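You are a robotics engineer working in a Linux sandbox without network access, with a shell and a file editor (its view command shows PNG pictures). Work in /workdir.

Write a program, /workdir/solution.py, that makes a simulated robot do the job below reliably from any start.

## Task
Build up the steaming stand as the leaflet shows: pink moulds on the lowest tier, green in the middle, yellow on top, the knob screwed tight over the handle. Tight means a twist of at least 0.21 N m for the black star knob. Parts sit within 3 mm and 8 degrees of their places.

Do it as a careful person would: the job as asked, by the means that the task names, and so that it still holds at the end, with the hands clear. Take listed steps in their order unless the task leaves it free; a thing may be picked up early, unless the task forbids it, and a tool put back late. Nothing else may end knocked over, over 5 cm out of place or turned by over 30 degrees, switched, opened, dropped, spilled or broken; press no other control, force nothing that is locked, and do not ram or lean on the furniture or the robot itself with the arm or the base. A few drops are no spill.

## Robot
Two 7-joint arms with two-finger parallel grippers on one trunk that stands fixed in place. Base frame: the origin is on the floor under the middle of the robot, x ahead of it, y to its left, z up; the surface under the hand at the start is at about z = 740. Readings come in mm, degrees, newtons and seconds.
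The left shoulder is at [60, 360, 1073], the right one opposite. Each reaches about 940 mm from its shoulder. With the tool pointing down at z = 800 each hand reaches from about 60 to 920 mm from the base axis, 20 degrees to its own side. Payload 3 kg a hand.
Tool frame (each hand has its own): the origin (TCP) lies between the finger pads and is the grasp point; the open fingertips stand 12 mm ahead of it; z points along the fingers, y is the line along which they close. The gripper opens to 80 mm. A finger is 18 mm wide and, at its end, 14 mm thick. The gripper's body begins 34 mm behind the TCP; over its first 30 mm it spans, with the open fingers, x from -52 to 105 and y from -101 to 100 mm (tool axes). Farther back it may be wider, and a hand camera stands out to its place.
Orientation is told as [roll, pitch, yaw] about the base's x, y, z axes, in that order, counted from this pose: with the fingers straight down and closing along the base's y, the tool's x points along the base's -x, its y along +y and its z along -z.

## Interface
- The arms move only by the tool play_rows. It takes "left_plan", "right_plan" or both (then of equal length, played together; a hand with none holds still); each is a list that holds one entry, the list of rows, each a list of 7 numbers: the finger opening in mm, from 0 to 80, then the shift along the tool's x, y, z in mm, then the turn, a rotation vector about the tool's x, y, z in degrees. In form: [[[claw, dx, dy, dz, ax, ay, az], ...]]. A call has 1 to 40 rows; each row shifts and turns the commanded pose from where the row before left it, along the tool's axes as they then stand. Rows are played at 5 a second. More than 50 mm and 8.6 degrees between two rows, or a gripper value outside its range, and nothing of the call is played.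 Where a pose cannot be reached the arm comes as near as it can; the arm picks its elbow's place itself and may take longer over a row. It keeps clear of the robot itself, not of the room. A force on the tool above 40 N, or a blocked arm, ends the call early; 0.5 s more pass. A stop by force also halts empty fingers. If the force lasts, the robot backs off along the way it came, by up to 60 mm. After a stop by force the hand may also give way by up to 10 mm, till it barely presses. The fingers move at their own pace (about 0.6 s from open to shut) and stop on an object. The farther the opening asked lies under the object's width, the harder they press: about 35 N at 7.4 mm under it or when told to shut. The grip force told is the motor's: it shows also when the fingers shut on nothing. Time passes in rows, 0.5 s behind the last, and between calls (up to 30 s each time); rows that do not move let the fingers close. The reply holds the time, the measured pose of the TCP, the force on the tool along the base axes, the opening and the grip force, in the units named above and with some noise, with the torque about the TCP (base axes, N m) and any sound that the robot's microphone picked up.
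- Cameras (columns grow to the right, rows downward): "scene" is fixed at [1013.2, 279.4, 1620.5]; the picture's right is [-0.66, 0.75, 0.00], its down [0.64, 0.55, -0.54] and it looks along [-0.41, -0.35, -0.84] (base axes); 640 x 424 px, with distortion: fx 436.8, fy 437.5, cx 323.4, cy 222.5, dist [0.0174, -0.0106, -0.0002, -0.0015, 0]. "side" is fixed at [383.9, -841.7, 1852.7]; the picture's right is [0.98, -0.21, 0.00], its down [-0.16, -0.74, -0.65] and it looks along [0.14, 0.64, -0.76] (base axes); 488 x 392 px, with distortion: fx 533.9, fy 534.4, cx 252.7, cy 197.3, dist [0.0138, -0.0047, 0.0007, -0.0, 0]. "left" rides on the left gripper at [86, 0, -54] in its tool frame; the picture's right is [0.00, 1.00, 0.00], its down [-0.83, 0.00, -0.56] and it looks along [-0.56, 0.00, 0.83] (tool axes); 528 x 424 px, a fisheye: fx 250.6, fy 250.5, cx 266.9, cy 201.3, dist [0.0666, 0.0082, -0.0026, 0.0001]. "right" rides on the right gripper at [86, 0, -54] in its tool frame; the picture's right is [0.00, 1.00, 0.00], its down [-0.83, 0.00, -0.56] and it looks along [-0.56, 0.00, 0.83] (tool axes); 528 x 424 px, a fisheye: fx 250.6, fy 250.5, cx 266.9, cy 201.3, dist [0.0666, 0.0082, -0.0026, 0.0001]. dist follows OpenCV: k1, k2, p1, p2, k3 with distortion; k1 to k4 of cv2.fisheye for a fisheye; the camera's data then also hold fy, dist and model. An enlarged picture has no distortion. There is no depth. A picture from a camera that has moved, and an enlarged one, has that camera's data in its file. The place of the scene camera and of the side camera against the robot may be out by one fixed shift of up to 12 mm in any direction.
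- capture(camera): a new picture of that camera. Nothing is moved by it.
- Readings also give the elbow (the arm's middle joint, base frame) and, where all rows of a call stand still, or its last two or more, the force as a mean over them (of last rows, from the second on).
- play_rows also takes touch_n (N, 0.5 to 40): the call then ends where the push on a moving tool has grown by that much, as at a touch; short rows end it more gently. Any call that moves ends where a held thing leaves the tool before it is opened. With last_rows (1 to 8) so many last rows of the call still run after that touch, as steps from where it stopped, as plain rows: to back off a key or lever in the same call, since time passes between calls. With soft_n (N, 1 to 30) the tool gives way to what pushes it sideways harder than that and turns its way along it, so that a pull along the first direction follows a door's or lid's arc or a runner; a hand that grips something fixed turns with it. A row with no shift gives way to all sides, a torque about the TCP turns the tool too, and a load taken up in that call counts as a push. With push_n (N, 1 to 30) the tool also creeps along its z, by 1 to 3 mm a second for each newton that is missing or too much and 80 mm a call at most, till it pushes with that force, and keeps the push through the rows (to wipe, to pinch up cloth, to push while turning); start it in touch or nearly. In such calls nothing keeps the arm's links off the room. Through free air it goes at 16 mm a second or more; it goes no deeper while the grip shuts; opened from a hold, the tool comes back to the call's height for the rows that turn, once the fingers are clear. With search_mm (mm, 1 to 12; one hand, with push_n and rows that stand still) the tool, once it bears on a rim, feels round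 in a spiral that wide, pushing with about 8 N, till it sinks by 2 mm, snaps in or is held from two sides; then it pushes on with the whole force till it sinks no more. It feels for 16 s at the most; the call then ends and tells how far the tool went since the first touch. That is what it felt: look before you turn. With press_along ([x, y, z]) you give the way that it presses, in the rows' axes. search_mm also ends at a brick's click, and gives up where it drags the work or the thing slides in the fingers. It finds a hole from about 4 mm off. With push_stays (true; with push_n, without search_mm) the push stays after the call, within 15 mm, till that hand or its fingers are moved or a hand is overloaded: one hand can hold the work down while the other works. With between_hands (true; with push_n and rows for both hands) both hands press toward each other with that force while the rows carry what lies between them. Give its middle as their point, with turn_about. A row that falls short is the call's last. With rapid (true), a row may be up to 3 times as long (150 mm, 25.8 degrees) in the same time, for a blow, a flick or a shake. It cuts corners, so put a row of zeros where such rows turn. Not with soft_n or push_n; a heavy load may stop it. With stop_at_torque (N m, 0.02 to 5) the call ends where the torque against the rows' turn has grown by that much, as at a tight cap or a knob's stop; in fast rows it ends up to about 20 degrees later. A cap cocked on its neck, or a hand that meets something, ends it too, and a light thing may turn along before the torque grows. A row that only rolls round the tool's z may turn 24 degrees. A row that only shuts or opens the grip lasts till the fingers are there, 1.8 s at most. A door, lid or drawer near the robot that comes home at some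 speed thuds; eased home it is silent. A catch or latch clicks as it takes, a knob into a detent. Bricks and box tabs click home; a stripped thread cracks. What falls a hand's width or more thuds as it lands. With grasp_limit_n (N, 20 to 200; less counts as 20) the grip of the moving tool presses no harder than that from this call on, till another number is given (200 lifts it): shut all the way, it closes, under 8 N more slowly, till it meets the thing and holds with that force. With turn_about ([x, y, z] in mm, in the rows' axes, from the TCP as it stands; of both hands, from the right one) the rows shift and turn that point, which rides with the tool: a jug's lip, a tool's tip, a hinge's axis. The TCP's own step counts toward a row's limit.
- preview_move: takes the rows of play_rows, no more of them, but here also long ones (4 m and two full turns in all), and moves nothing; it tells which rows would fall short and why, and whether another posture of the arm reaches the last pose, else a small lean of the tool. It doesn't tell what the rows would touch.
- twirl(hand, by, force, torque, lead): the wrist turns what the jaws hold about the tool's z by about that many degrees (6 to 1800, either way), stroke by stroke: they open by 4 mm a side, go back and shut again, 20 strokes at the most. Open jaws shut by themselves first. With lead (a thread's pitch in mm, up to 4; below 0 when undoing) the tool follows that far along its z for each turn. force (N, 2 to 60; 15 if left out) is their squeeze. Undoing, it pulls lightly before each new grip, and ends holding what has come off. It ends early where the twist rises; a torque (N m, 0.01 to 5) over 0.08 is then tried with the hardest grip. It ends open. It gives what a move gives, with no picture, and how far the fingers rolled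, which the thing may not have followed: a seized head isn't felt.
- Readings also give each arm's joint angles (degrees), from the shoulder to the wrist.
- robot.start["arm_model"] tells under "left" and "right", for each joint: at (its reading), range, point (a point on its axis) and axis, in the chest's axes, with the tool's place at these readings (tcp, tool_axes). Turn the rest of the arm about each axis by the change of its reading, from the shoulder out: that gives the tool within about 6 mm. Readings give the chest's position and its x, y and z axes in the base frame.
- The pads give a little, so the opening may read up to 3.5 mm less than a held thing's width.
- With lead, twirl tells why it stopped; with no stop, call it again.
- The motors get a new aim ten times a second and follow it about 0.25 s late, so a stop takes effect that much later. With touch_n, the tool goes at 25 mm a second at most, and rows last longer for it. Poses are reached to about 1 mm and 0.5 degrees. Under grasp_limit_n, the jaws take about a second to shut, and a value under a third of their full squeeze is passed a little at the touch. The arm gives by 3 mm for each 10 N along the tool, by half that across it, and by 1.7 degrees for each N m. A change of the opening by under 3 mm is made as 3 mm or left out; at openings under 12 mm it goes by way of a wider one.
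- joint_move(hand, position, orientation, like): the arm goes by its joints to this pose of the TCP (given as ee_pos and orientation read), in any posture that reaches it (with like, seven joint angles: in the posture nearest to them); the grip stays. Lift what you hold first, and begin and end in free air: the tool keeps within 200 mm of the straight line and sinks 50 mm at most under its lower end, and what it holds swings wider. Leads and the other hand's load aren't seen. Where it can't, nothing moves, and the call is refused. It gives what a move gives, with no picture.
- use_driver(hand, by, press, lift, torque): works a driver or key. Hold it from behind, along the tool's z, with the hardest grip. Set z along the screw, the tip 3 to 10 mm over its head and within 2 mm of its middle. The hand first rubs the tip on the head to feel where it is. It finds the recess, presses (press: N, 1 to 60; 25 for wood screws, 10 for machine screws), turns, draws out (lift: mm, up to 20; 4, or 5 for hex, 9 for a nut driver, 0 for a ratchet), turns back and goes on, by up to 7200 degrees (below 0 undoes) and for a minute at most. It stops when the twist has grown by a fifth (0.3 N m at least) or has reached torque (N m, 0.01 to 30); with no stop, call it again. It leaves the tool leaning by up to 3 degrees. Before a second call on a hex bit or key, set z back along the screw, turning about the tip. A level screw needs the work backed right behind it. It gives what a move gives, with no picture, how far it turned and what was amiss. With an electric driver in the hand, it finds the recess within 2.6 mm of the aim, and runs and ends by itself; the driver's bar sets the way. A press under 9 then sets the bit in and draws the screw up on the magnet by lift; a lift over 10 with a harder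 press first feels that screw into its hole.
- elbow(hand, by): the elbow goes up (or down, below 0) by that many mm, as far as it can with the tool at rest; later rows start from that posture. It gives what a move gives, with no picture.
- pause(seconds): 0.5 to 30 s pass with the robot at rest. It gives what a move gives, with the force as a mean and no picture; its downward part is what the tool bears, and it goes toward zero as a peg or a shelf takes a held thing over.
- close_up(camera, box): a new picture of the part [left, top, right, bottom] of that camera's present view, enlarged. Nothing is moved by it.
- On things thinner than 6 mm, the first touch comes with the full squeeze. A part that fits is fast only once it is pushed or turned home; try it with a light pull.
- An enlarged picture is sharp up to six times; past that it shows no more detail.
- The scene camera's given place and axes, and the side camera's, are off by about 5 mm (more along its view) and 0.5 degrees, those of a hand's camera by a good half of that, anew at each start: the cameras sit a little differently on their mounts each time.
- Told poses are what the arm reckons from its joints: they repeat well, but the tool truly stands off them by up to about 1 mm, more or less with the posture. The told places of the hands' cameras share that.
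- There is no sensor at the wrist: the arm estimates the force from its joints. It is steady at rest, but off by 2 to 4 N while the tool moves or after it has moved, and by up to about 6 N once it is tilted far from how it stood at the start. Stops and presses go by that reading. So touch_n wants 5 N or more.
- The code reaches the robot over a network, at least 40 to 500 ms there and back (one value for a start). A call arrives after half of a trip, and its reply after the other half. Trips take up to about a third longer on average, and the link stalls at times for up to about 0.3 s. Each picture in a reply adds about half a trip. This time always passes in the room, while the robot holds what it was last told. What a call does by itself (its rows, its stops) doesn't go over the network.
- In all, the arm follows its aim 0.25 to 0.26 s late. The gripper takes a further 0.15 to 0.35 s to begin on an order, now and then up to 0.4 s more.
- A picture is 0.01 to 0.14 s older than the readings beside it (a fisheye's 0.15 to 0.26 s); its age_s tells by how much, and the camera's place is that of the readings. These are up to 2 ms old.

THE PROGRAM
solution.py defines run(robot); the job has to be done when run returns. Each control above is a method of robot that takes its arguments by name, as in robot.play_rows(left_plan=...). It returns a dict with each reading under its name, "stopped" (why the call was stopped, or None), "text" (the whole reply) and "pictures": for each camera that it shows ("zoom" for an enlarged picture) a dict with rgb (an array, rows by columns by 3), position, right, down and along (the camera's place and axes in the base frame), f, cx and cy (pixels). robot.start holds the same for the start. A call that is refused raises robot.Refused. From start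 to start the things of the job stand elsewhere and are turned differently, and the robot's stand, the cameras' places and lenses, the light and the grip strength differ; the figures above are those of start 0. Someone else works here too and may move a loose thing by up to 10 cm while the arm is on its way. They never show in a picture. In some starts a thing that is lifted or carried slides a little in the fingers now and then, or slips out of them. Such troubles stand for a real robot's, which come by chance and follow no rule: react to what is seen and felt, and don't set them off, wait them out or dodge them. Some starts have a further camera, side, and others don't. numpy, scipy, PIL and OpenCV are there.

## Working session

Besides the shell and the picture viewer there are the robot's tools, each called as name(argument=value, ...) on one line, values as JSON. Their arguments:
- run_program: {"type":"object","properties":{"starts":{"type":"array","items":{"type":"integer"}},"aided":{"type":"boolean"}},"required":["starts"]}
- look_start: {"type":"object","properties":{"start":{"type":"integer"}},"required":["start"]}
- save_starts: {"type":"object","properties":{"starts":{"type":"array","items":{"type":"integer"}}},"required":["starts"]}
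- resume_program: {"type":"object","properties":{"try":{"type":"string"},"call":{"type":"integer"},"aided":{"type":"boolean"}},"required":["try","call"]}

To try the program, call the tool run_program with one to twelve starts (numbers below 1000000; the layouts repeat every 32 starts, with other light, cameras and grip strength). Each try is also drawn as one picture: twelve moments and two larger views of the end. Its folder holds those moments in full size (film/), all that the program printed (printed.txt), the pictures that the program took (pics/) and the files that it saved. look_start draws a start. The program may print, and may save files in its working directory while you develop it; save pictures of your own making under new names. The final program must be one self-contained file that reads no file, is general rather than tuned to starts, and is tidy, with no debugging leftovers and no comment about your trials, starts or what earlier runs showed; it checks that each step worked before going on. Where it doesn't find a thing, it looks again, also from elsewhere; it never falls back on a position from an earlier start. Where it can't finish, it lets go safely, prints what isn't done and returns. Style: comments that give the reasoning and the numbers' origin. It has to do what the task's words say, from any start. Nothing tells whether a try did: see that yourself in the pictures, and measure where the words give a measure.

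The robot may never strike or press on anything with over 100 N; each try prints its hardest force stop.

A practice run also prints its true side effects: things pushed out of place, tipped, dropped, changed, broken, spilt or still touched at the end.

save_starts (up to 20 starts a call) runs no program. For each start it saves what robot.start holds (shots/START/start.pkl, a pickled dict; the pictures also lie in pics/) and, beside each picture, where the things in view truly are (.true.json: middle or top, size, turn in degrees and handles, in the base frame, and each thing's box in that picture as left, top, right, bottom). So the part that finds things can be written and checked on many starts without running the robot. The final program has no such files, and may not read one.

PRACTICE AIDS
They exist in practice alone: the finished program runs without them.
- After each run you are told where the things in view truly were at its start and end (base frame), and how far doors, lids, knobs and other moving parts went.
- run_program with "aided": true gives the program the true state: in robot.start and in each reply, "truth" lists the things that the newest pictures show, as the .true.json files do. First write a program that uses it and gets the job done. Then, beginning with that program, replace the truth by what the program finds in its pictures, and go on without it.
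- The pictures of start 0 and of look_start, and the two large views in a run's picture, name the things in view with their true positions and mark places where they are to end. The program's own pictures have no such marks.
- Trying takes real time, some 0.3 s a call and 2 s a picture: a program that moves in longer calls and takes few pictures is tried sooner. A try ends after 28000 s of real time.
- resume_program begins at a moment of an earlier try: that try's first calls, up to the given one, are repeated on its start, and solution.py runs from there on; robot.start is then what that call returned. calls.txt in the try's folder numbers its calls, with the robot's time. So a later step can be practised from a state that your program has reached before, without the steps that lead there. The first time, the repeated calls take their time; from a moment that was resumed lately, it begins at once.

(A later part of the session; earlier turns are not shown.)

```bash
cd /workdir; cat dev/src/20_motion.py
```

```text
# ---------------------------------------------------------------------------------------------
# The hand and the arm. A pose is [x, y, z, yaw, tilt]: yaw is the bearing of the tool's x (the
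# camera's side), counted on through full turns; tilt leans the fingertips toward that bearing,
# so that the camera rises. The fingers always close along a level line.
# ---------------------------------------------------------------------------------------------
def tool_axes(pose):
    yaw, tilt = np.radians(pose[..., 3]), np.radians(pose[..., 4])
    c, s, ct, st = np.cos(yaw), np.sin(yaw), np.cos(tilt), np.sin(tilt)
    return np.stack([np.stack([c * ct, s * ct, st], -1), np.stack([s, -c, 0 * c], -1),
                     np.stack([c * st, s * st, -ct], -1)], -1)


def raised(pose, height):
    return pose + np.array([0, 0, height, 0, 0])


def still(count):
    return np.zeros((count, 6))


def rolls(angle, step=22.5):
    """The rows that roll the tool about its z, clockwise as seen from behind it."""
    count = int(abs(angle) / step) + 1
    return np.tile([0, 0, 0, 0, 0, angle / count], (count, 1))


def hand_boxes(opening):
    """The hand as boxes in tool axes, each [lowest corner, highest corner]."""
    half = opening / 2
    boxes = [[(-20, -101, -50), (20, 101, -34)],    # face of the palm
             [(-26, -101, -112), (26, 101, -50)],   # rest of the palm
             [(-52, -20, -84), (-26, 20, -46)],     # box on its back
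             [(76, -15, -88), (110, 15, -48)],      # camera
             [(26, -10, -98), (80, 10, -70)],       # its bracket
             [(-28, -92, -160), (28, 92, -112)]]    # the last link's grip
    # A finger is 14 mm thick at the pad and flares to 25 mm at the palm.
    for width, thick, back, front in ((9, 14, -6, 12), (10, 20, -18, -6), (12, 26, -34, -18)):
        boxes.append([(-width, half, back), (width, half + thick, front)])
        boxes.append([(-width, -half - thick, back), (width, -half, front)])
    return np.array(boxes, float)


def hand_skin(opening):
    """Points on the hand's boxes, so close together that the post cannot pass between them."""
    skin = []
    for low, high in hand_boxes(opening):
        spacing = np.where(high - low > 100, 13.0, 17.0)
        ticks = [np.linspace(a, b, int(np.ceil((b - a) / s)) + 1) for a, b, s in zip(low, high, spacing)]
        grid = np.stack(np.meshgrid(*ticks), -1).reshape(-1, 3)
        skin.append(grid[((grid == low) | (grid == high)).any(1)])
    return np.vstack(skin)


class Linkage:
    """The arm's kinematics, for many postures at once."""

    def __init__(self, model, chest):
        self.home = np.array(model["at"])
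        self.range = np.array(model["range"])
        self.pivots = np.array(model["point"]) + chest
        self.spins = np.array(model["axis"]) / np.linalg.norm(model["axis"], axis=1, keepdims=True)
        self.tcp = np.array(model["tcp"]) + chest
        self.inward = -np.sign(self.pivots[0, 1] * self.spins[5, 1])
        self.axes = Rotation.from_matrix(np.array(model["tool_axes"]).T).as_matrix()

    def forward(self, joints):
        rotation, shift = np.tile(np.eye(3), (len(joints), 1, 1)), np.zeros((len(joints), 3))
        pivots, spins = [], []
        for pivot, spin, angle in zip(self.pivots, self.spins, np.radians(joints - self.home).T):
            pivots.append(rotation @ pivot + shift)
            spins.append(rotation @ spin)
            cross = np.cross(np.eye(3), spin)
            rotation = rotation @ (np.eye(3) + np.sin(angle)[:, None, None] * cross
                                   + (1 - np.cos(angle))[:, None, None] * (cross @ cross))
            shift = pivots[-1] - rotation @ pivot
        return rotation @ self.tcp + shift, rotation @ self.axes, np.stack(pivots, 1), np.stack(spins, 1)

    def step(self, joints, poses):
        """One step toward the poses with the least joint motion, which is how the arm itself moves."""
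        tcp, axes, pivots, spins = self.forward(joints)
        jacobian = np.concatenate([np.cross(spins, tcp[:, None] - pivots) / 1000, spins], 2)
        twist = np.cross(axes, tool_axes(poses), axis=1).sum(2) / 2
        error = np.c_[(poses[:, :3] - tcp) / 1000, twist]
        weights = np.linalg.solve(jacobian.transpose(0, 2, 1) @ jacobian + 1e-4 * np.eye(6), error[..., None])
        return joints + np.degrees(jacobian @ weights)[..., 0].clip(-40, 40)

    def follow(self, joints, paths):
        """The postures along each path of poses, and each path's least distance to a joint's limit."""
        joints = np.tile(joints, (len(paths), 1))
        postures, slack = [], np.full(len(paths), np.inf)
        for poses in paths.transpose(1, 0, 2):
            joints = self.step(self.step(joints, poses), poses)
            postures.append(joints)
            room = np.minimum(joints - self.range[:, 0], self.range[:, 1] - joints).min(1)
            # The elbow is straight at 27 degrees, where the arm stalls; at a wrist bend of 0 the
            # forearm would have to spin.
            slack = np.minimum.reduce([slack, room, joints[:, 3] - 35, joints[:, 5] + 3])
        missed = np.linalg.norm(self.forward(joints)[0] - paths[:, -1, :3], axis=1) > 3
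        return np.stack(postures, 1), np.where(missed, -np.inf, slack)

    def balls(self, joints):
        """The wrist and the forearm as balls: middles and radii, with 10 mm to spare."""
        tcp, axes, pivots, spins = self.forward(joints)
        elbow, wrist, across = pivots[:, 3], pivots[:, 5], spins[:, 5]
        balls = [(tcp - back * axes[:, :, 2], radius) for back, radius in ((140, 46), (175, 54), (215, 58))]
        # The forearm meets the wrist in a bow that reaches 125 mm toward the robot's middle.
        bow = ((0, 0, 60), (0, 40, 58), (0, 80, 58), (0.15, 85, 54), (0.3, 85, 54), (0.45, 55, 65),
               (0.6, 15, 75), (0.8, 0, 75), (1, 0, 80))
        balls += [(wrist + share * (elbow - wrist) + side * self.inward * across, radius)
                  for share, side, radius in bow]
        return np.stack([middle for middle, _ in balls], 1), np.array([radius for _, radius in balls], float)


def clearance(points, radii, cylinders):
    """For each set of balls, the least gap to the cylinders, taken as solid down to the table."""
    points, gap = points.astype(np.float32), np.full(len(points), np.inf)
    for x, y, radius, _, top in cylinders.astype(np.float32):
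        out = np.sqrt((points[..., 0] - x) ** 2 + (points[..., 1] - y) ** 2) - radius
        up = points[..., 2] - top
        distance = np.sqrt(out.clip(0) ** 2 + up.clip(0) ** 2) + np.maximum(out, up).clip(None, 0)
        gap = np.minimum(gap, (distance - radii).min(1))
    return gap


def apart(these, those):
    """The least gap between two sets of cylinders, as seen from above."""
    return (np.linalg.norm(these[:, None, :2] - those[:, :2], axis=2) - these[:, None, 2] - those[:, 2]).min()


class Blocked(Exception):
    """A step did not go as planned; the parts have to be looked at anew."""


class Hand:
    """One arm: where it is, how it moves, and what its camera sees."""
    MARGIN = 3.0   # least gap between the hand and a part
    SLACK = 6.0    # least distance to a joint's limit, twice the error of the predicted posture

    def __init__(self, robot, side):
        self.robot, self.side = robot, side
        self.sign = 1.0 if side == "left" else -1.0
        self.arm = Linkage(robot.start["arm_model"][side], np.array(robot.start["chest position"]))
        self.claw = 80.0
        self.held = None          # the held part, in tool axes
        self.mount = np.zeros(6)  # how the camera truly sits, against its told place
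        self.bias = 0.0           # by how much the arm tells its place too high
        self.read(robot.start)
        self.home = self.pose.copy()
        self.lens = robot.start["pictures"][side]
        self.eye = self.axes.T @ (self.lens["position"] - self.pose[:3])
        self.eye_axes = self.axes.T @ np.stack([self.lens[k] for k in ("right", "down", "along")], 1)
        # Most of the first picture's upper half is bare table.
        self.brown = np.median(chroma(self.lens["rgb"])[30:260, 90:-90], axis=(0, 1))
        self.rest = np.array([380.0, 500.0 * self.sign, 1050.0, 180.0, 0.0])

    def read(self, reply):
        self.joints = np.array(reply[f"{self.side}_joint angles"])
        self.width = reply[f"{self.side}_gripper_width"]
        self.force = np.array(reply[f"{self.side}_force"])
        self.twist = reply[f"{self.side}_moment"][2]
        turned = Rotation.from_euler("xyz", reply[f"{self.side}_orientation"], degrees=True)
        self.axes = turned.as_matrix() @ np.diag([-1.0, 1.0, -1.0])
        # The last joint tells in which full turn the yaw lies.
        about = 180 + self.arm.spins[6, 2] * (self.joints[6] - self.arm.home[6])
        yaw = np.degrees(np.arctan2(self.axes[0, 1], -self.axes[1, 1]))
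        tilt = np.degrees(np.arctan2(self.axes[2, 0], -self.axes[2, 2]))
        self.pose = np.r_[reply[f"{self.side}_ee_pos"], about + wrap(yaw - about), tilt]
        self.pose[2] -= self.bias

    def play(self, rows, **options):
        """Plays the rows; returns why they were stopped, or None."""
        for first in range(0, len(rows), 40):
            plan = [[self.claw, *map(float, row)] for row in rows[first:first + 40]]
            reply = self.robot.play_rows(**{f"{self.side}_plan": [plan]}, **options)
            self.read(reply)
            # No part is thinner than 17 mm.
            if self.held and ("left the tool" in (reply["stopped"] or "") or self.width < 10):
                name, self.held = self.held.name, None
                raise Blocked(f"the {name} slipped out of the fingers")
            if reply["stopped"]:
                return reply["stopped"]
        return None

    def move(self, *goals, step=45.0, **options):
        """Goes straight from pose to pose. A still row at each keeps the corners sharp; more let the arm settle."""
        poses = [self.pose]
        for goal in goals:
            change = goal - poses[-1]
            count = max(np.linalg.norm(change[:3]) / step, np.hypot(*change[3:]) / 8, 0.1)
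            poses += [*np.linspace(poses[-1], goal, int(np.ceil(count)) + 1)[1:], goal]
        poses = np.array(poses)
        axes = tool_axes(poses)
        axes[0] = self.axes
        back = axes[:-1].transpose(0, 2, 1)
        shifts = (back @ np.diff(poses[:, :3], axis=0)[..., None])[..., 0]
        turns = Rotation.from_matrix(back @ axes[1:]).as_rotvec(degrees=True)
        return self.play(np.vstack([np.c_[shifts, turns], still(3)]), **options)

    def rub(self, radius):
        """Slides the held part once round a small circle on what it rests on; 1.2 mm of give press with 4 N."""
        middle = raised(self.pose, -1.2)
        ring = middle + np.pad(circle(radius, 0, 12), ((0, 0), (0, 2)))
        self.move(*ring, ring[0], middle)

    def ease(self):
        """Ends a push, which would otherwise plunge the hand as soon as the fingers open."""
        self.play(still(6), push_n=1, press_along=self.down)

    @property
    def down(self):
        return [float(-x) for x in self.axes[2]]

    def mean_twist(self, angle, **options):
        """The torque against a roll by that angle. One reading is off by 0.1 N m, anew after each move."""
        readings = []
        for _ in range(8):
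            self.play(rolls(angle / 8), **options)
            readings.append(self.twist)
        return np.sign(angle) * np.mean(readings)

    def twirl(self, angle):
        """Runs the knob along its thread, down for a positive angle; returns how far the fingers rolled."""
        # A hard grip would drag the loose stand about with every waver of the wrist.
        reply = self.robot.twirl(hand=self.side, by=float(angle), force=2, lead=float(np.copysign(PITCH, angle)))
        self.read(reply)
        self.claw = self.width
        log("twirl", self.width, {k: v for k, v in reply.items() if not k.startswith(("left", "right", "chest", "text", "pict", "truth"))})
        return abs(reply.get("fingers rolled", angle))

    def reset(self):
        """Goes to rest by the joints, in the posture that lies nearest to that of the start."""
        posture = self.arm.follow(self.arm.home, np.linspace(self.home, self.rest, 13)[None, 1:])[0][0, -1]
        if np.abs(posture - self.joints).max() > 20:
            self.move(np.r_[self.pose[:2], self.rest[2], self.pose[3:]])
            self.read(self.robot.joint_move(hand=self.side, position=self.rest[:3].tolist(), orientation=[0, 0, 0],
                                            like=posture.tolist()))

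    def roll_room(self):
        """How far the last joint can turn the upright tool: clockwise and counter-clockwise, from above."""
        room = np.abs(self.arm.range[6] - self.joints[6])
        return room if self.arm.spins[6, 2] > 0 else room[::-1]

    def grip(self, opening):
        self.claw = float(opening)
        self.play(still(1))
        self.play(still(1))

    def carried(self, pose=None):
        """The held part in the base frame, now or with the hand at that pose."""
        at, axes = (self.pose[:3], self.axes) if pose is None else (pose[:3], tool_axes(pose))
        return self.held.moved(at + axes @ self.held.at, axes @ self.held.axes)

    def hold(self, thing):
        self.held = thing.moved(self.axes.T @ (thing.at - self.pose[:3]), self.axes.T @ thing.axes)

    def poses_for(self, held, place, period):
        """The poses that bring a part, held so, upright to that place, in any of its turns by period."""
        tilt = np.degrees(np.arctan2(held.axes[0, 2], -held.axes[2, 2]))
        twist = held.moved(axes=tool_axes(np.array([0, 0, 0, 0, tilt])) @ held.axes).yaw
        yaws = place.yaw - twist + period * np.arange(-720 // period, 900 // period)
        yaws = yaws[np.abs(yaws - (180 - 75 * self.sign)) <= 200]  # the last joint's range, and the arm's swing
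        poses = np.c_[np.zeros((len(yaws), 3)), yaws, np.full(len(yaws), tilt)]
        poses[:, :3] = place.at - tool_axes(poses) @ held.at
        return poses

    def nearest(self, poses):
        return poses[np.abs(poses[:, 3] - self.pose[3]).argmin()]

    def gaps(self, poses, postures, skin, obstacles):
        """The least gap of hand and arm to the obstacles, for each pose."""
        points = poses[:, None, :3] + skin @ tool_axes(poses).transpose(0, 2, 1)
        balls, radii = self.arm.balls(postures)
        low, high = points.min((0, 1)), points.max((0, 1))
        beside = np.maximum(low[:2] - obstacles[:, :2], obstacles[:, :2] - high[:2]).clip(0)
        near = (np.hypot(*beside.T) < obstacles[:, 2] + 20) & (obstacles[:, 4] > low[2] - 20)
        return np.minimum.reduce([clearance(points, 0.0, obstacles[near]), clearance(balls, radii, obstacles),
                                  (balls[..., 2] - radii).min(1) - TABLE,
                                  points[:, skin[:, 2] < -20, 2].min(1) - TABLE])

    def yaws(self, step=15.0):
        """The yaws that the last joint's range allows, give or take the arm's own bearing."""
        return 180 - self.sign * np.arange(-120, 271, step)

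    def rate(self, poses, opening, obstacles):
        """A mark for each pose, higher with more room around the hand and in the joints; -inf if unfit."""
        paths = np.linspace(self.home, poses, 13, axis=1)[:, 1:]
        postures, slack = self.arm.follow(self.arm.home, paths)
        marks, fit = np.full(len(poses), -np.inf), slack > self.SLACK + 2
        if fit.any():
            # The fingertips are meant to come close to what the part stands on.
            tips = (poses[:, 2] - 12 * np.cos(np.radians(poses[:, 4])) - 9 * abs(np.sin(np.radians(poses[:, 4])))).min()
            gap = self.gaps(poses[fit], postures[fit, -1], hand_skin(opening), obstacles[obstacles[:, 4] > tips + 2])
            marks[fit] = np.where(gap > self.MARGIN, gap.clip(None, 12) + 0.4 * slack[fit].clip(None, 25), -np.inf)
        return marks

    def route(self, goal, then, obstacles):
        """A free way to the goal, as up, across and down, from which the arm can go on to `then`; or None."""
        skin = hand_skin(max(self.width, self.claw))
        if self.held:
            outline = [circle(r, z, 12, (x, y)) for x, y, r, z, _ in SOLIDS[self.held.kind]]
            skin = np.vstack([skin, self.held.points(np.vstack(outline))])
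        lowest = min(self.pose[2], goal[2])
        heights = np.unique(np.r_[lowest, max(self.pose[2], goal[2]), np.arange(810, 1081, 30)].clip(lowest))
        # A long turn may need the arm to draw in on the way, and an empty hand to stand up.
        height, inward = (a.ravel() for a in np.meshgrid(heights, (0.0, 0.15, 0.3, 0.45)))
        ways = np.tile([self.pose, (self.pose + goal) / 2, goal], (len(height), 1, 1))
        ways[:, 1, :2] += inward[:, None] * (self.arm.pivots[0, :2] - ways[:, 1, :2])
        ways[:, 1, 4] *= 1 if self.held else 1 - 2 * inward
        ways[..., 2] = np.maximum(ways[..., 2], height[:, None])
        change = np.abs(np.diff(ways, axis=1))
        count = int(max(np.linalg.norm(change[..., :2], axis=2).max() / 20, change[..., 3:].max() / 8)) + 2
        across = np.concatenate([np.linspace(ways[:, k], ways[:, k + 1], count, axis=1) for k in (0, 1)], 1)
        paths = np.concatenate([np.linspace(self.pose, ways[:, 0], 6, axis=1), across,
                                np.linspace(ways[:, 2], goal, 6, axis=1),
                                np.tile(np.linspace(goal, then, 4), (len(ways), 1, 1))], 1)
        postures, slack = self.arm.follow(self.joints, paths)
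        least = min(self.SLACK, self.arm.follow(self.joints, self.pose[None, None])[1][0] - 2)
        # Low and straight is best, as long as the joints have room.
        for k in np.argsort(0.02 * height + 12 * inward - slack.clip(None, 22)):
            # The goal was rated with a fresh posture; as the elbow really stands, the forearm may lie lower.
            if slack[k] > least and clearance(*self.arm.balls(postures[k, -10:]), obstacles).min() > 0:
                gaps = self.gaps(across[k], postures[k, 6:-10], skin, obstacles)
                # On the way 15 mm are kept; near its ends no more than the ends themselves leave.
                edge = np.minimum(np.arange(len(gaps)), np.arange(len(gaps))[::-1])
                if (gaps > np.where(edge < 2, self.MARGIN, 15.0)).all():
                    straight = abs(ways[k, 1] - ways[k, [0, 2]].mean(0)).max() < 1
                    return [*ways[k, ::2 if straight else 1], goal]
        return None

    def travel(self, way):
        stopped = self.move(*[pose for pose, last in zip(way, [self.pose] + way) if np.abs(pose - last).max() > 0.05])
        if stopped:
            raise Blocked(f"the {self.side} arm was stopped on its way: {stopped}")

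    def go(self, poses, marks, obstacles, then=None):
        """Travels to the best of the marked poses that has a free way; False if none has."""
        for k in np.argsort(-marks)[:20]:
            way = np.isfinite(marks[k]) and self.route(poses[k], (poses if then is None else then)[k], obstacles)
            if way:
                self.travel(way)
                return True
        return False

    def face(self, point, distance, obstacles, yaw, tilt, sight):
        """Brings the camera to look at the point from that distance, with about that yaw and tilt.

        sight is the angle between the tool's z and the line of sight.
        """
        poses = np.array([[0, 0, 0, y, t] for t in (-15, 0, 15, 25, 35, 45) for y in self.yaws()], float)
        poses[:, :3] = point - tool_axes(poses) @ (self.eye + turn(y=-sight) @ (0, 0, distance))
        marks = self.rate(poses, 80, obstacles) - 0.15 * abs(poses[:, 3] - yaw) - 0.4 * abs(poses[:, 4] - tilt)
        return self.go(poses, marks, obstacles)

    def look(self, points=None):
        """A picture of the hand's camera; with points, an enlarged one of the part that holds them."""
        if points is None:
            return View(self.robot.capture(camera=self.side)["pictures"][self.side], self)
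        lens = View(self.lens, self)
        lens.told = self.pose[:3] + self.axes @ self.eye, self.axes @ self.eye_axes
        pixels = lens.project(points)
        middle, half = (pixels.min(0) + pixels.max(0)) / 2, max(np.ptp(pixels, axis=0).max() / 2 + 6, 44)
        size = np.array(lens.rgb.shape[1::-1])
        low = (middle - half).clip(0, size - 40)
        box = [*map(int, low), *map(int, (middle + half).clip(low + 40, size))]
        return View(self.robot.close_up(camera=self.side, box=box)["pictures"]["zoom"], self)
```

View /workdir/runs/051_start39/film.png

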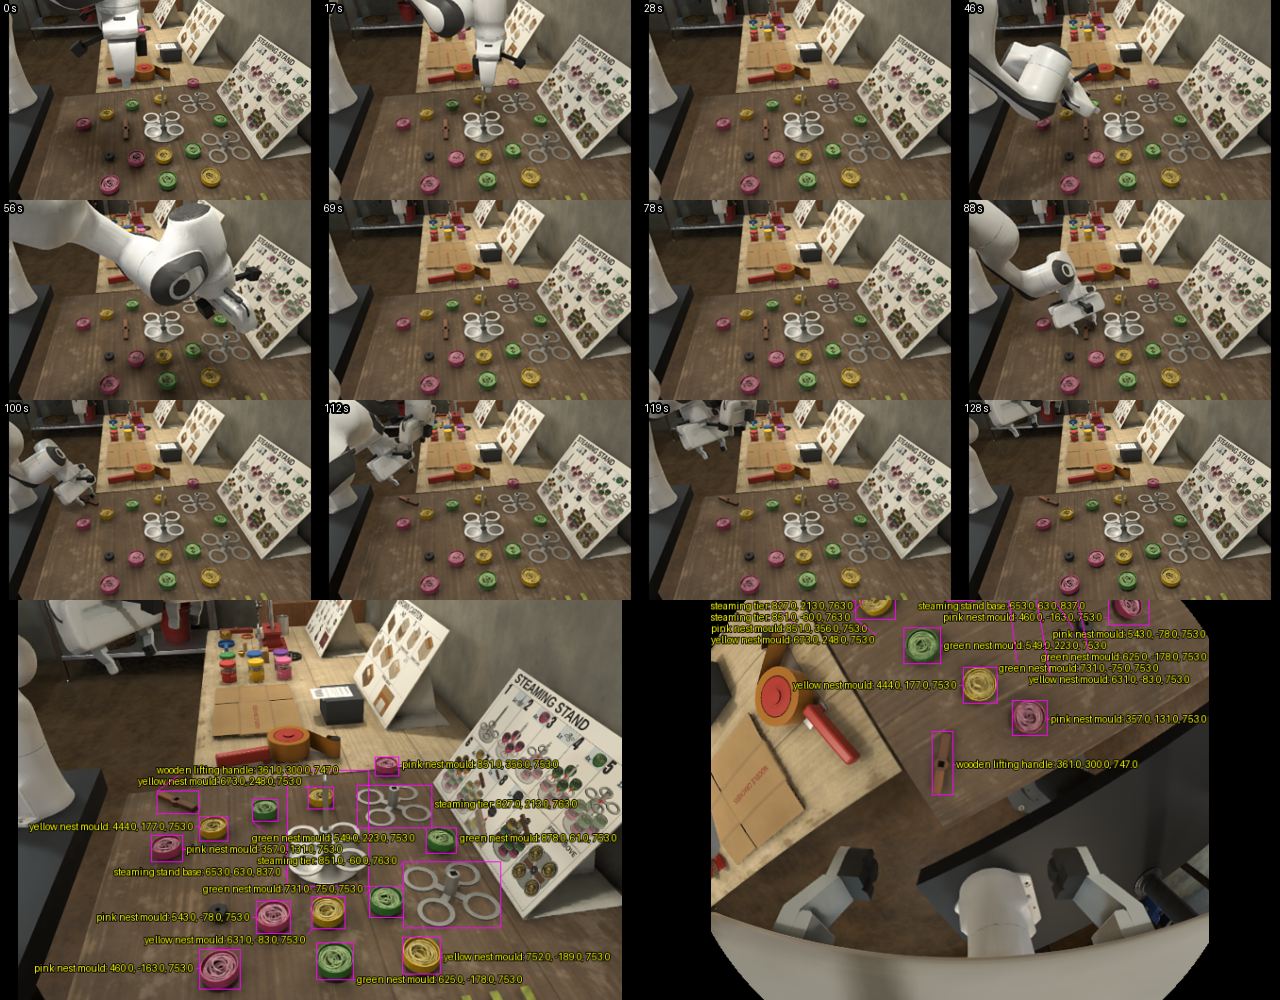

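```bash
cd /workdir; sed -n 48,53p runs/051_start39/calls.txt | cut -c1-300; echo; grep -n -E "^== |PRINT|^twirl|^twist|SOUND|^shape.*off" runs/051_start46/log.txt | awk -F: '$1>700' | grep -v "== adv" | awk '!/^[0-9]*:shape/ || /share 0\.[6-9]|share 1/ {print}' | awk '/shape/{n=split($0,a," "); z=a[n]; gsub(/\]/,"",z); if(z=="") {z=a[n-1]}; if(z+0<2.4) next} {print}' | cut -c1-200 | head -90; tail -32 runs/051_start46/log.txt | cut -c1-200 | head -16
```

```text
48 106.0 s play_rows
49 107.6 s play_rows
50 107.9 s close_up
51 109.0 s play_rows
52 110.5 s play_rows
53 112.2 s play_rows

701:shape yellow [596.22  69.06 854.  ] share 0.99 lean 38.59 off [-4.19  1.13  6.06]
703:shape yellow [590.19 -10.71 854.  ] share 0.96 lean 16.32 off [-0.18  1.16  4.68]
705:shape yellow [669.96 -16.74 854.  ] share 0.99 lean 24.09 off [0.58 3.53 5.5 ]
717:shape green [672.3  -13.02 808.  ] share 0.88 lean 22.75 off [ 1.89 -0.79  4.29]
728:== relay c411 t=990 ('knob', array([633.88,  27.28, 919.4 ]))
729:== pick c411 t=990 left ('knob', array([633.88,  27.28, 919.4 ]))
736:== unscrew c417 t=1001 left
765:twist 0.33 0.12
792:twist 0.2 0.08
802:twirl 45.4 {'stopped': None, 'clock': 1127.1, 'fingers rolled': -810.0, 'strokes': 6}
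804:twirl 45.4 {'stopped': None, 'clock': 1203.1, 'fingers rolled': -880.0, 'strokes': 6}
806:twirl 29.3 {'stopped': 'it has come off its thread and is still held', 'clock': 1249.2, 'fingers rolled': -540.0, 'strokes': 4}
816:== relay c487 t=1265 ('handle', array([632.47,  26.08, 906.  ]))
817:== pick c487 t=1265 right ('handle', array([632.47,  26.08, 906.  ]))
832:== right c499 t=1294 ('yellow mould', array([581.24,  71.15, 864.38]))
833:== locate c499 t=1294 [592.17  70.03 878.  ] yellow
854:== inspect c519 t=1348
864:shape yellow [592.7  -15.52 854.  ] share 0.97 lean 13.41 off [1.4  1.22 3.97]
866:shape yellow [672.59 -19.68 854.  ] share 0.99 lean 21.32 off [1.66 3.8  4.84]
883:== right c528 t=1367 ('yellow mould', array([671.4 , -10.36, 860.36]))
884:== locate c528 t=1367 [674.46 -16.02 876.63] yellow
909:== inspect c549 t=1425
933:== right c560 t=1449 ('yellow mould', array([ 462.5, -180. ,  757.5]))
934:== locate c560 t=1449 [ 480.  -180.   757.5] yellow
949:== right c571 t=1478 ('yellow mould', array([462.5, 220. , 757.5]))
950:== locate c571 t=1478 [480.  220.  757.5] yellow
965:== pick c582 t=1505 right ('yellow mould', array([ 482.64, -181.02,  740.  ]))
996:== pick c598 t=1534 right ('yellow mould', array([478.25, 218.32, 740.  ]))
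1028:== inspect c614 t=1563
1041:shape green [676.19  66.19 808.  ] share 0.89 lean 21.62 off [ 3.68 -4.48  3.93]
1051:PRINT Setback: a mould has left its ring.
1052:== free_hands c623 t=1586
1062:== inspect c626 t=1592
1088:== pick c637 t=1619 left ('handle', array([379.34,  81.31, 740.  ]))
1095:== slide_on c643 t=1630 left
1113:== inspect c653 t=1648
1134:== pick c662 t=1668 left ('knob', array([400., -80., 740.]))
1149:== screw_down c673 t=1693 left
1151:twirl 45.2 {'stopped': 'it turns too hard, or the strokes slip, at about 0.42 N m', 'clock': 1723.1, 'fingers rolled': 71.0, 'strokes': 4}
1153:twirl 47.0 {'stopped': 'it turns too hard, or the strokes slip, at about 0.40 N m', 'clock': 1754.1, 'fingers rolled': 57.0, 'strokes': 4}
1155:twirl 46.3 {'stopped': 'it turns too hard, or the strokes slip, at about 0.44 N m', 'clock': 1784.8, 'fingers rolled': 52.0, 'strokes': 4}
1157:twirl 0.0 {'stopped': 'the grip shut on nothing', 'clock': 1822.9, 'fingers rolled': 118.0, 'strokes': 4}
1159:twirl 0.0 {'stopped': 'the jaws are shut, and hold nothing', 'clock': 1825.0, 'fingers rolled': 0.0, 'strokes': 0}
1163:PRINT Setback: row 1 steps farther than a row can; nothing moved.
1164:== free_hands c681 t=1827
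1166:PRINT Setback: row 1 steps farther than a row can; nothing moved.
1167:== free_hands c682 t=1827
1169:PRINT Setback: row 1 steps farther than a row can; nothing moved.
1170:== free_hands c683 t=1827
1172:PRINT Setback: row 1 steps farther than a row can; nothing moved.
1173:== free_hands c684 t=1827
1175:PRINT Setback: row 1 steps farther than a row can; nothing moved.
1176:== free_hands c685 t=1827
1178:PRINT Setback: row 1 steps farther than a row can; nothing moved.
1179:== free_hands c686 t=1827
1181:PRINT Setback: row 1 steps farther than a row can; nothing moved.
1182:== free_hands c687 t=1827
1184:PRINT Setback: row 1 steps farther than a row can; nothing moved.
1185:== free_hands c688 t=1827
1187:PRINT Setback: row 1 steps farther than a row can; nothing moved.
1188:== free_hands c689 t=1827
1190:PRINT Setback: row 1 steps farther than a row can; nothing moved.
1191:PRINT Not done, because row 1 steps farther than a row can; nothing moved. Still to do: tighten the knob.
  play c679 left 1  -> [633.4   26.1  954.06 125.62  15.72] w 46.1 F [-3.1 -0.9 -1.5] J [ 10  58  26  51   5 107 -29] 
  play c680 left 1  -> [633.4   26.1  954.06 125.62  15.72] w 46.1 F [-3.1 -0.9 -1.5] J [ 10  58  26  51   5 107 -29] 
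  play c681 left 6  -> [633.4   26.1  954.06 125.62  15.72] w 46.1 F [-3.1 -0.9 -1.5] J [ 10  58  26  51   5 107 -29] ?
PRINT Setback: row 1 steps farther than a row can; nothing moved.
== free_hands c681 t=1827
  play c682 left 5  -> [633.4   26.1  954.06 125.62  15.72] w 46.1 F [-3.1 -0.9 -1.5] J [ 10  58  26  51   5 107 -29] ?
PRINT Setback: row 1 steps farther than a row can; nothing moved.
== free_hands c682 t=1827
  play c683 left 5  -> [633.4   26.1  954.06 125.62  15.72] w 46.1 F [-3.1 -0.9 -1.5] J [ 10  58  26  51   5 107 -29] ?
PRINT Setback: row 1 steps farther than a row can; nothing moved.
== free_hands c683 t=1827
  play c684 left 5  -> [633.4   26.1  954.06 125.62  15.72] w 46.1 F [-3.1 -0.9 -1.5] J [ 10  58  26  51   5 107 -29] ?
PRINT Setback: row 1 steps farther than a row can; nothing moved.
== free_hands c684 t=1827
  play c685 left 5  -> [633.4   26.1  954.06 125.62  15.72] w 46.1 F [-3.1 -0.9 -1.5] J [ 10  58  26  51   5 107 -29] ?
PRINT Setback: row 1 steps farther than a row can; nothing moved.
```

```bash
cd /workdir; cat dev/tails/debug.py | head -160
```

```text
import time as _time, pickle as _pickle, os as _os
from PIL import Image as _Image
np.set_printoptions(suppress=True,precision=2,linewidth=170)
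_LOG=open('log.txt','w');_N=[0];_C=[0];_T=[0.0];_QUIET=[0]
def log(*a):
    _print(*[round(float(x),2) if isinstance(x,(float,np.floating)) else x for x in a],file=_LOG,flush=True)
_print=print
def print(*a):
    _print(f'[{_T[0]:.0f}s c{_C[0]}]',*a);log('PRINT',*a)
    if _R and 'truth' in _R[0].start:
        r=_R[0]._r.capture(camera='scene');_C[0]+=1;_Image.fromarray(r['pictures']['scene']['rgb']).save(f'setback{_C[0]}.png')
        log('TRUTH','; '.join(f"{x['name'].replace(' nest mould','')} {[int(v) for v in x['centre']]} t{x.get('tilt')}" for x in r['truth']))
_R=[]
def _tt(t): return (t.kind,t.at,t.axes,t.colour)
def _dump(name,view,things,spread,others,bearing):
    h=view.hand
    _pickle.dump((view.picture,view.tool,h.side,h.mount,h.bias,h.brown,[_tt(t) for t in things],spread,[_tt(t) for t in others],bearing),open(name,'wb'))
_fit=fit
def fit(view,things,spread,others=(),bearing=0.0,**k):
    f=_fit(view,things,spread,others,bearing,**k)
    raw=view.picture.get('model')=='fisheye'
    if raw and _QUIET[0]: return f
    _N[0]+=1;n=_N[0]
    log(f'fit {n}',view.hand.side,things[0].name,len(things),'m',float(f.match),'s',float(f.sight),'at',f.thing.at,'yaw',float(f.thing.yaw),'lean',float(f.thing.lean),'d',f.thing.at-things[0].at)
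    im=(255*(view.rgb/255.)**0.75).astype(np.uint8).copy()
    for u,w in view.project(view.outline(f.things,others)[0]):
        if abs(u)<3000 and abs(w)<3000: cv2.circle(im,(int(u*8),int(w*8)),8,(255,0,0),-1,cv2.LINE_AA,3)
    cv2.putText(im,f'{n} {things[0].name} {f.match:.2f} {f.sight:.2f}',(4,34),0,0.6,(0,255,255),1,cv2.LINE_AA)
    _Image.fromarray(im).save(f'fit{n:03d}.jpg',quality=85)
    _dump(f'fit{n:03d}.pkl',view,things,spread,others,bearing)
    return f
_review=Job.review
def _r(self,view):
    _N[0]+=1;n=_N[0];_dump(f'view{n:03d}.pkl',view,self.loose,None,self.stand,0)
    _QUIET[0]=1;t=_time.process_time();_review(self,view);_QUIET[0]=0
    log(f'view {n}',view.hand.side,view.eye,'missing',self.missing(),'cpu',_time.process_time()-t)
Job.review=_r
_play=Hand.play
def _p(self,rows,**o):
    r='?'
    try: r=_play(self,rows,**o);return r
    finally: log(f'  play c{_C[0]}',self.side,len(rows),{k:v for k,v in o.items() if k!='press_along'} or '','->',self.pose,'w',float(self.width),'F',self.force,'J',np.round(self.joints).astype(int),(r or '')[:230].replace('the force on the tool changed by as much as was asked; the commanded pose now lies on','TOUCH@').split('@')[0])
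Hand.play=_p
_move=Hand.move
def _m(self,*goals,**o):
    P=[self.pose]
    for g in goals:
        c=g-P[-1];P+=list(np.linspace(P[-1],g,int(max(np.linalg.norm(c[:3])/20,np.hypot(*c[3:])/8))+2)[1:])
    pred=self.arm.follow(self.joints,np.array(P)[None])[0][0,-1]
    r=_move(self,*goals,**o)
    if not r and goals and (np.abs(pred-self.joints).max()>8 or np.abs(goals[-1]-self.pose).max()>2): log('   PRED',np.round(pred-self.joints),'miss',self.pose-goals[-1])
    return r
Hand.move=_m
_W={}
_SEEN={}
def _moves(T):
    for x in T:
        c=np.array(x['centre'],float);old=_SEEN.setdefault(x['name'],[])
        if c[2]>770 and 'base' not in x['name']: continue
        d=min([np.linalg.norm(c-o) for o in old],default=0)
        if d>5 or not old:
            if old and ('mould' not in x['name'] or len(old)>=4) and ('tier' not in x['name'] or len(old)>=2): log(f'   NEWPLACE c{_C[0]} t={_T[0]:.0f}',x['name'],c,'tilt',x.get('tilt'),'nearest old',float(d))
            old.append(c)
def _watch(T):
    _moves(T)
    b=[x for x in T if 'base' in x['name']]
    if not b: return
    c=np.array(b[0]['centre']);out=[];bad=''
    for x in T:
        d=np.array(x['centre'])-c
        if np.hypot(*d[:2])>85 or x is b[0] or x['centre'][2]<770: continue
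        n=x['name'].split()[0 if 'mould' in x['name'] else -1]
        if 'mould' in x['name']:
            dz=x['centre'][2]-dict(pink=775,green=821,yellow=867)[n]
            if dz>15: continue
            a=np.degrees(np.arctan2(d[1],d[0]))-b[0]['yaw'];q=int(a%360//90);key=(n,q)
            dy=wrap(x['yaw']-b[0]['yaw']-_W.get(key,x['yaw']-b[0]['yaw']));_W[key]=x['yaw']-b[0]['yaw']
            if abs(dz)>2.5 or x['tilt']>6: bad=' BAD'
            if abs(dy)>2.5 or abs(dz)>2.5 or x['tilt']>6: out.append(f"{n[0]}{q}:dz{dz:.0f} t{x['tilt']} dyaw{dy:.0f}")
        elif np.hypot(*d[:2])<5: out.append(f"{n}:z{x['centre'][2]:.0f} t{x['tilt']} y{wrap(x['yaw']-b[0]['yaw'],90):.0f}")
    log(f'   WATCH c{_C[0]}{bad} base',c[:2],b[0]['yaw'],' | '.join(out))
class _Robot:
    def __init__(s,r): s._r=r;s.start=r.start;s.Refused=r.Refused;s.last=None;s.n=0;s.t0=_time.time()
    def __getattr__(s,k):
        f=getattr(s._r,k)
        def g(**a):
            s.n+=1
            if s.n>1700 or _time.time()-s.t0>3000: raise SystemExit('guard: too long')
            _C[0]+=1;r=f(**a);_T[0]=r.get('clock',_T[0]);s.last=r
            if k not in('play_rows','capture','close_up') or 'search_mm' in a or 'stop_at_torque' in a: log('   CALL',k,{x:y for x,y in a.items() if 'plan' not in x},'|',r['stopped'],'|',' '.join(l for l in r['text'].split('\n') if not l.startswith(('left_','right_','chest','clock')))[:500])
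            if k in('capture','close_up') and 'truth' in r: _watch(r['truth'])
            snd=[l for l in r['text'].split('\n') if 'sound' in l.lower() or 'heard' in l.lower()]
            if snd: log('   SOUND',snd)
            return r
        return g
def _state(J):
    return dict(stand=[_tt(t) for t in J.stand],loose=[_tt(t) for t in J.loose],span=J.span,setbacks=J.setbacks,thread=J.thread,tight=J.tight,
                hands=[{k:(_tt(v) if isinstance(v,Thing) else v.__dict__ if k=='arm' else v) for k,v in h.__dict__.items() if k!='robot'} for h in J.hands])
def _restore(robot,path):
    S=_pickle.load(open(path,'rb'));J=Job.__new__(Job);J.robot=robot;J.span=S['span'];J.setbacks=S.get('setbacks',0);J.tried=[];J.aside=0.0;J.thread=S.get('thread',0);J.tight=S.get('tight',False)
    J.stand=[Thing(*t) for t in S['stand']];J.loose=[Thing(*t) for t in S['loose']];J.hands=[]
    for d in S['hands']:
        h=Hand.__new__(Hand);h.__dict__.update(d);h.robot=robot
        h.arm=Linkage.__new__(Linkage);h.arm.__dict__.update(d['arm']);h.held=d['held'] and Thing(*d['held']);J.hands.append(h)
    _C[0]=int(path.split('state')[-1].split('.')[0])
    return J
def _mark(name):
    f=getattr(Job,name)
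    def g(self,*a,**k):
        _pickle.dump(_state(self),open(f'state{_C[0]}.pkl','wb'))
        log(f'== {name} c{_C[0]} t={_T[0]:.0f}',*[(x.name,x.at) if isinstance(x,Thing) else x.side if isinstance(x,Hand) else x for x in a[:2]])
        return f(self,*a,**k)
    setattr(Job,name,g)
for _n in ('advance','free_hands','pick','screw_down','slide_on','relay','inspect','right','locate','unscrew','carry_stand'): _mark(_n)
_run=run
def run(robot):
    _R.append(_Robot(robot));_moves(robot.start.get('truth',[]));_run(_R[0])
def _peek(label):
    if _R and 'truth' in _R[0].start:
        r=_R[0].capture(camera='scene');log('PEEK',label,[(x['centre'],x['yaw'],x['tilt'],{k:v for k,v in x.items() if k not in('name','centre','yaw','tilt','size','box','foot_top_z')}) for x in r['truth'] if 'knob' in x['name']])
def _after(cls,name):
    f=getattr(cls,name)
    def g(self,*a,**k):
        r=f(self,*a,**k);_peek(name);return r
    setattr(cls,name,g)
_after(Hand,'twirl');_after(Job,'wrench')
_around=Job.around
def _a(self,point,distance,reach):
    S=_around(self,point,distance,reach);h=S.views[0].hand
    T=_R[0].capture(camera='scene')['truth'] if 'truth' in _R[0].start else []
    _pickle.dump(dict(views=[(v.picture,v.tool) for v in S.views],hand=(h.side,h.mount,h.bias,h.brown),middle=point,reach=reach,stand=[_tt(t) for t in self.stand],loose=[_tt(t) for t in self.loose],truth=T),open(f'shapes{_C[0]}.pkl','wb'))
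    log('   AROUND',f'shapes{_C[0]}',[(int(np.degrees(np.arctan2(*(v.eye-point)[1::-1]))),int(np.degrees(np.arccos((v.eye-point)[2]/np.linalg.norm(v.eye-point))))) for v in S.views],
        '; '.join(f"{x['name'].split()[0]} {[int(v) for v in x['centre']]} t{x.get('tilt')}" for x in T if 'mould' in x['name'] and x['tilt']>5 and np.linalg.norm(np.array(x['centre'])-point)<reach+30))
    return S
Job.around=_a
```

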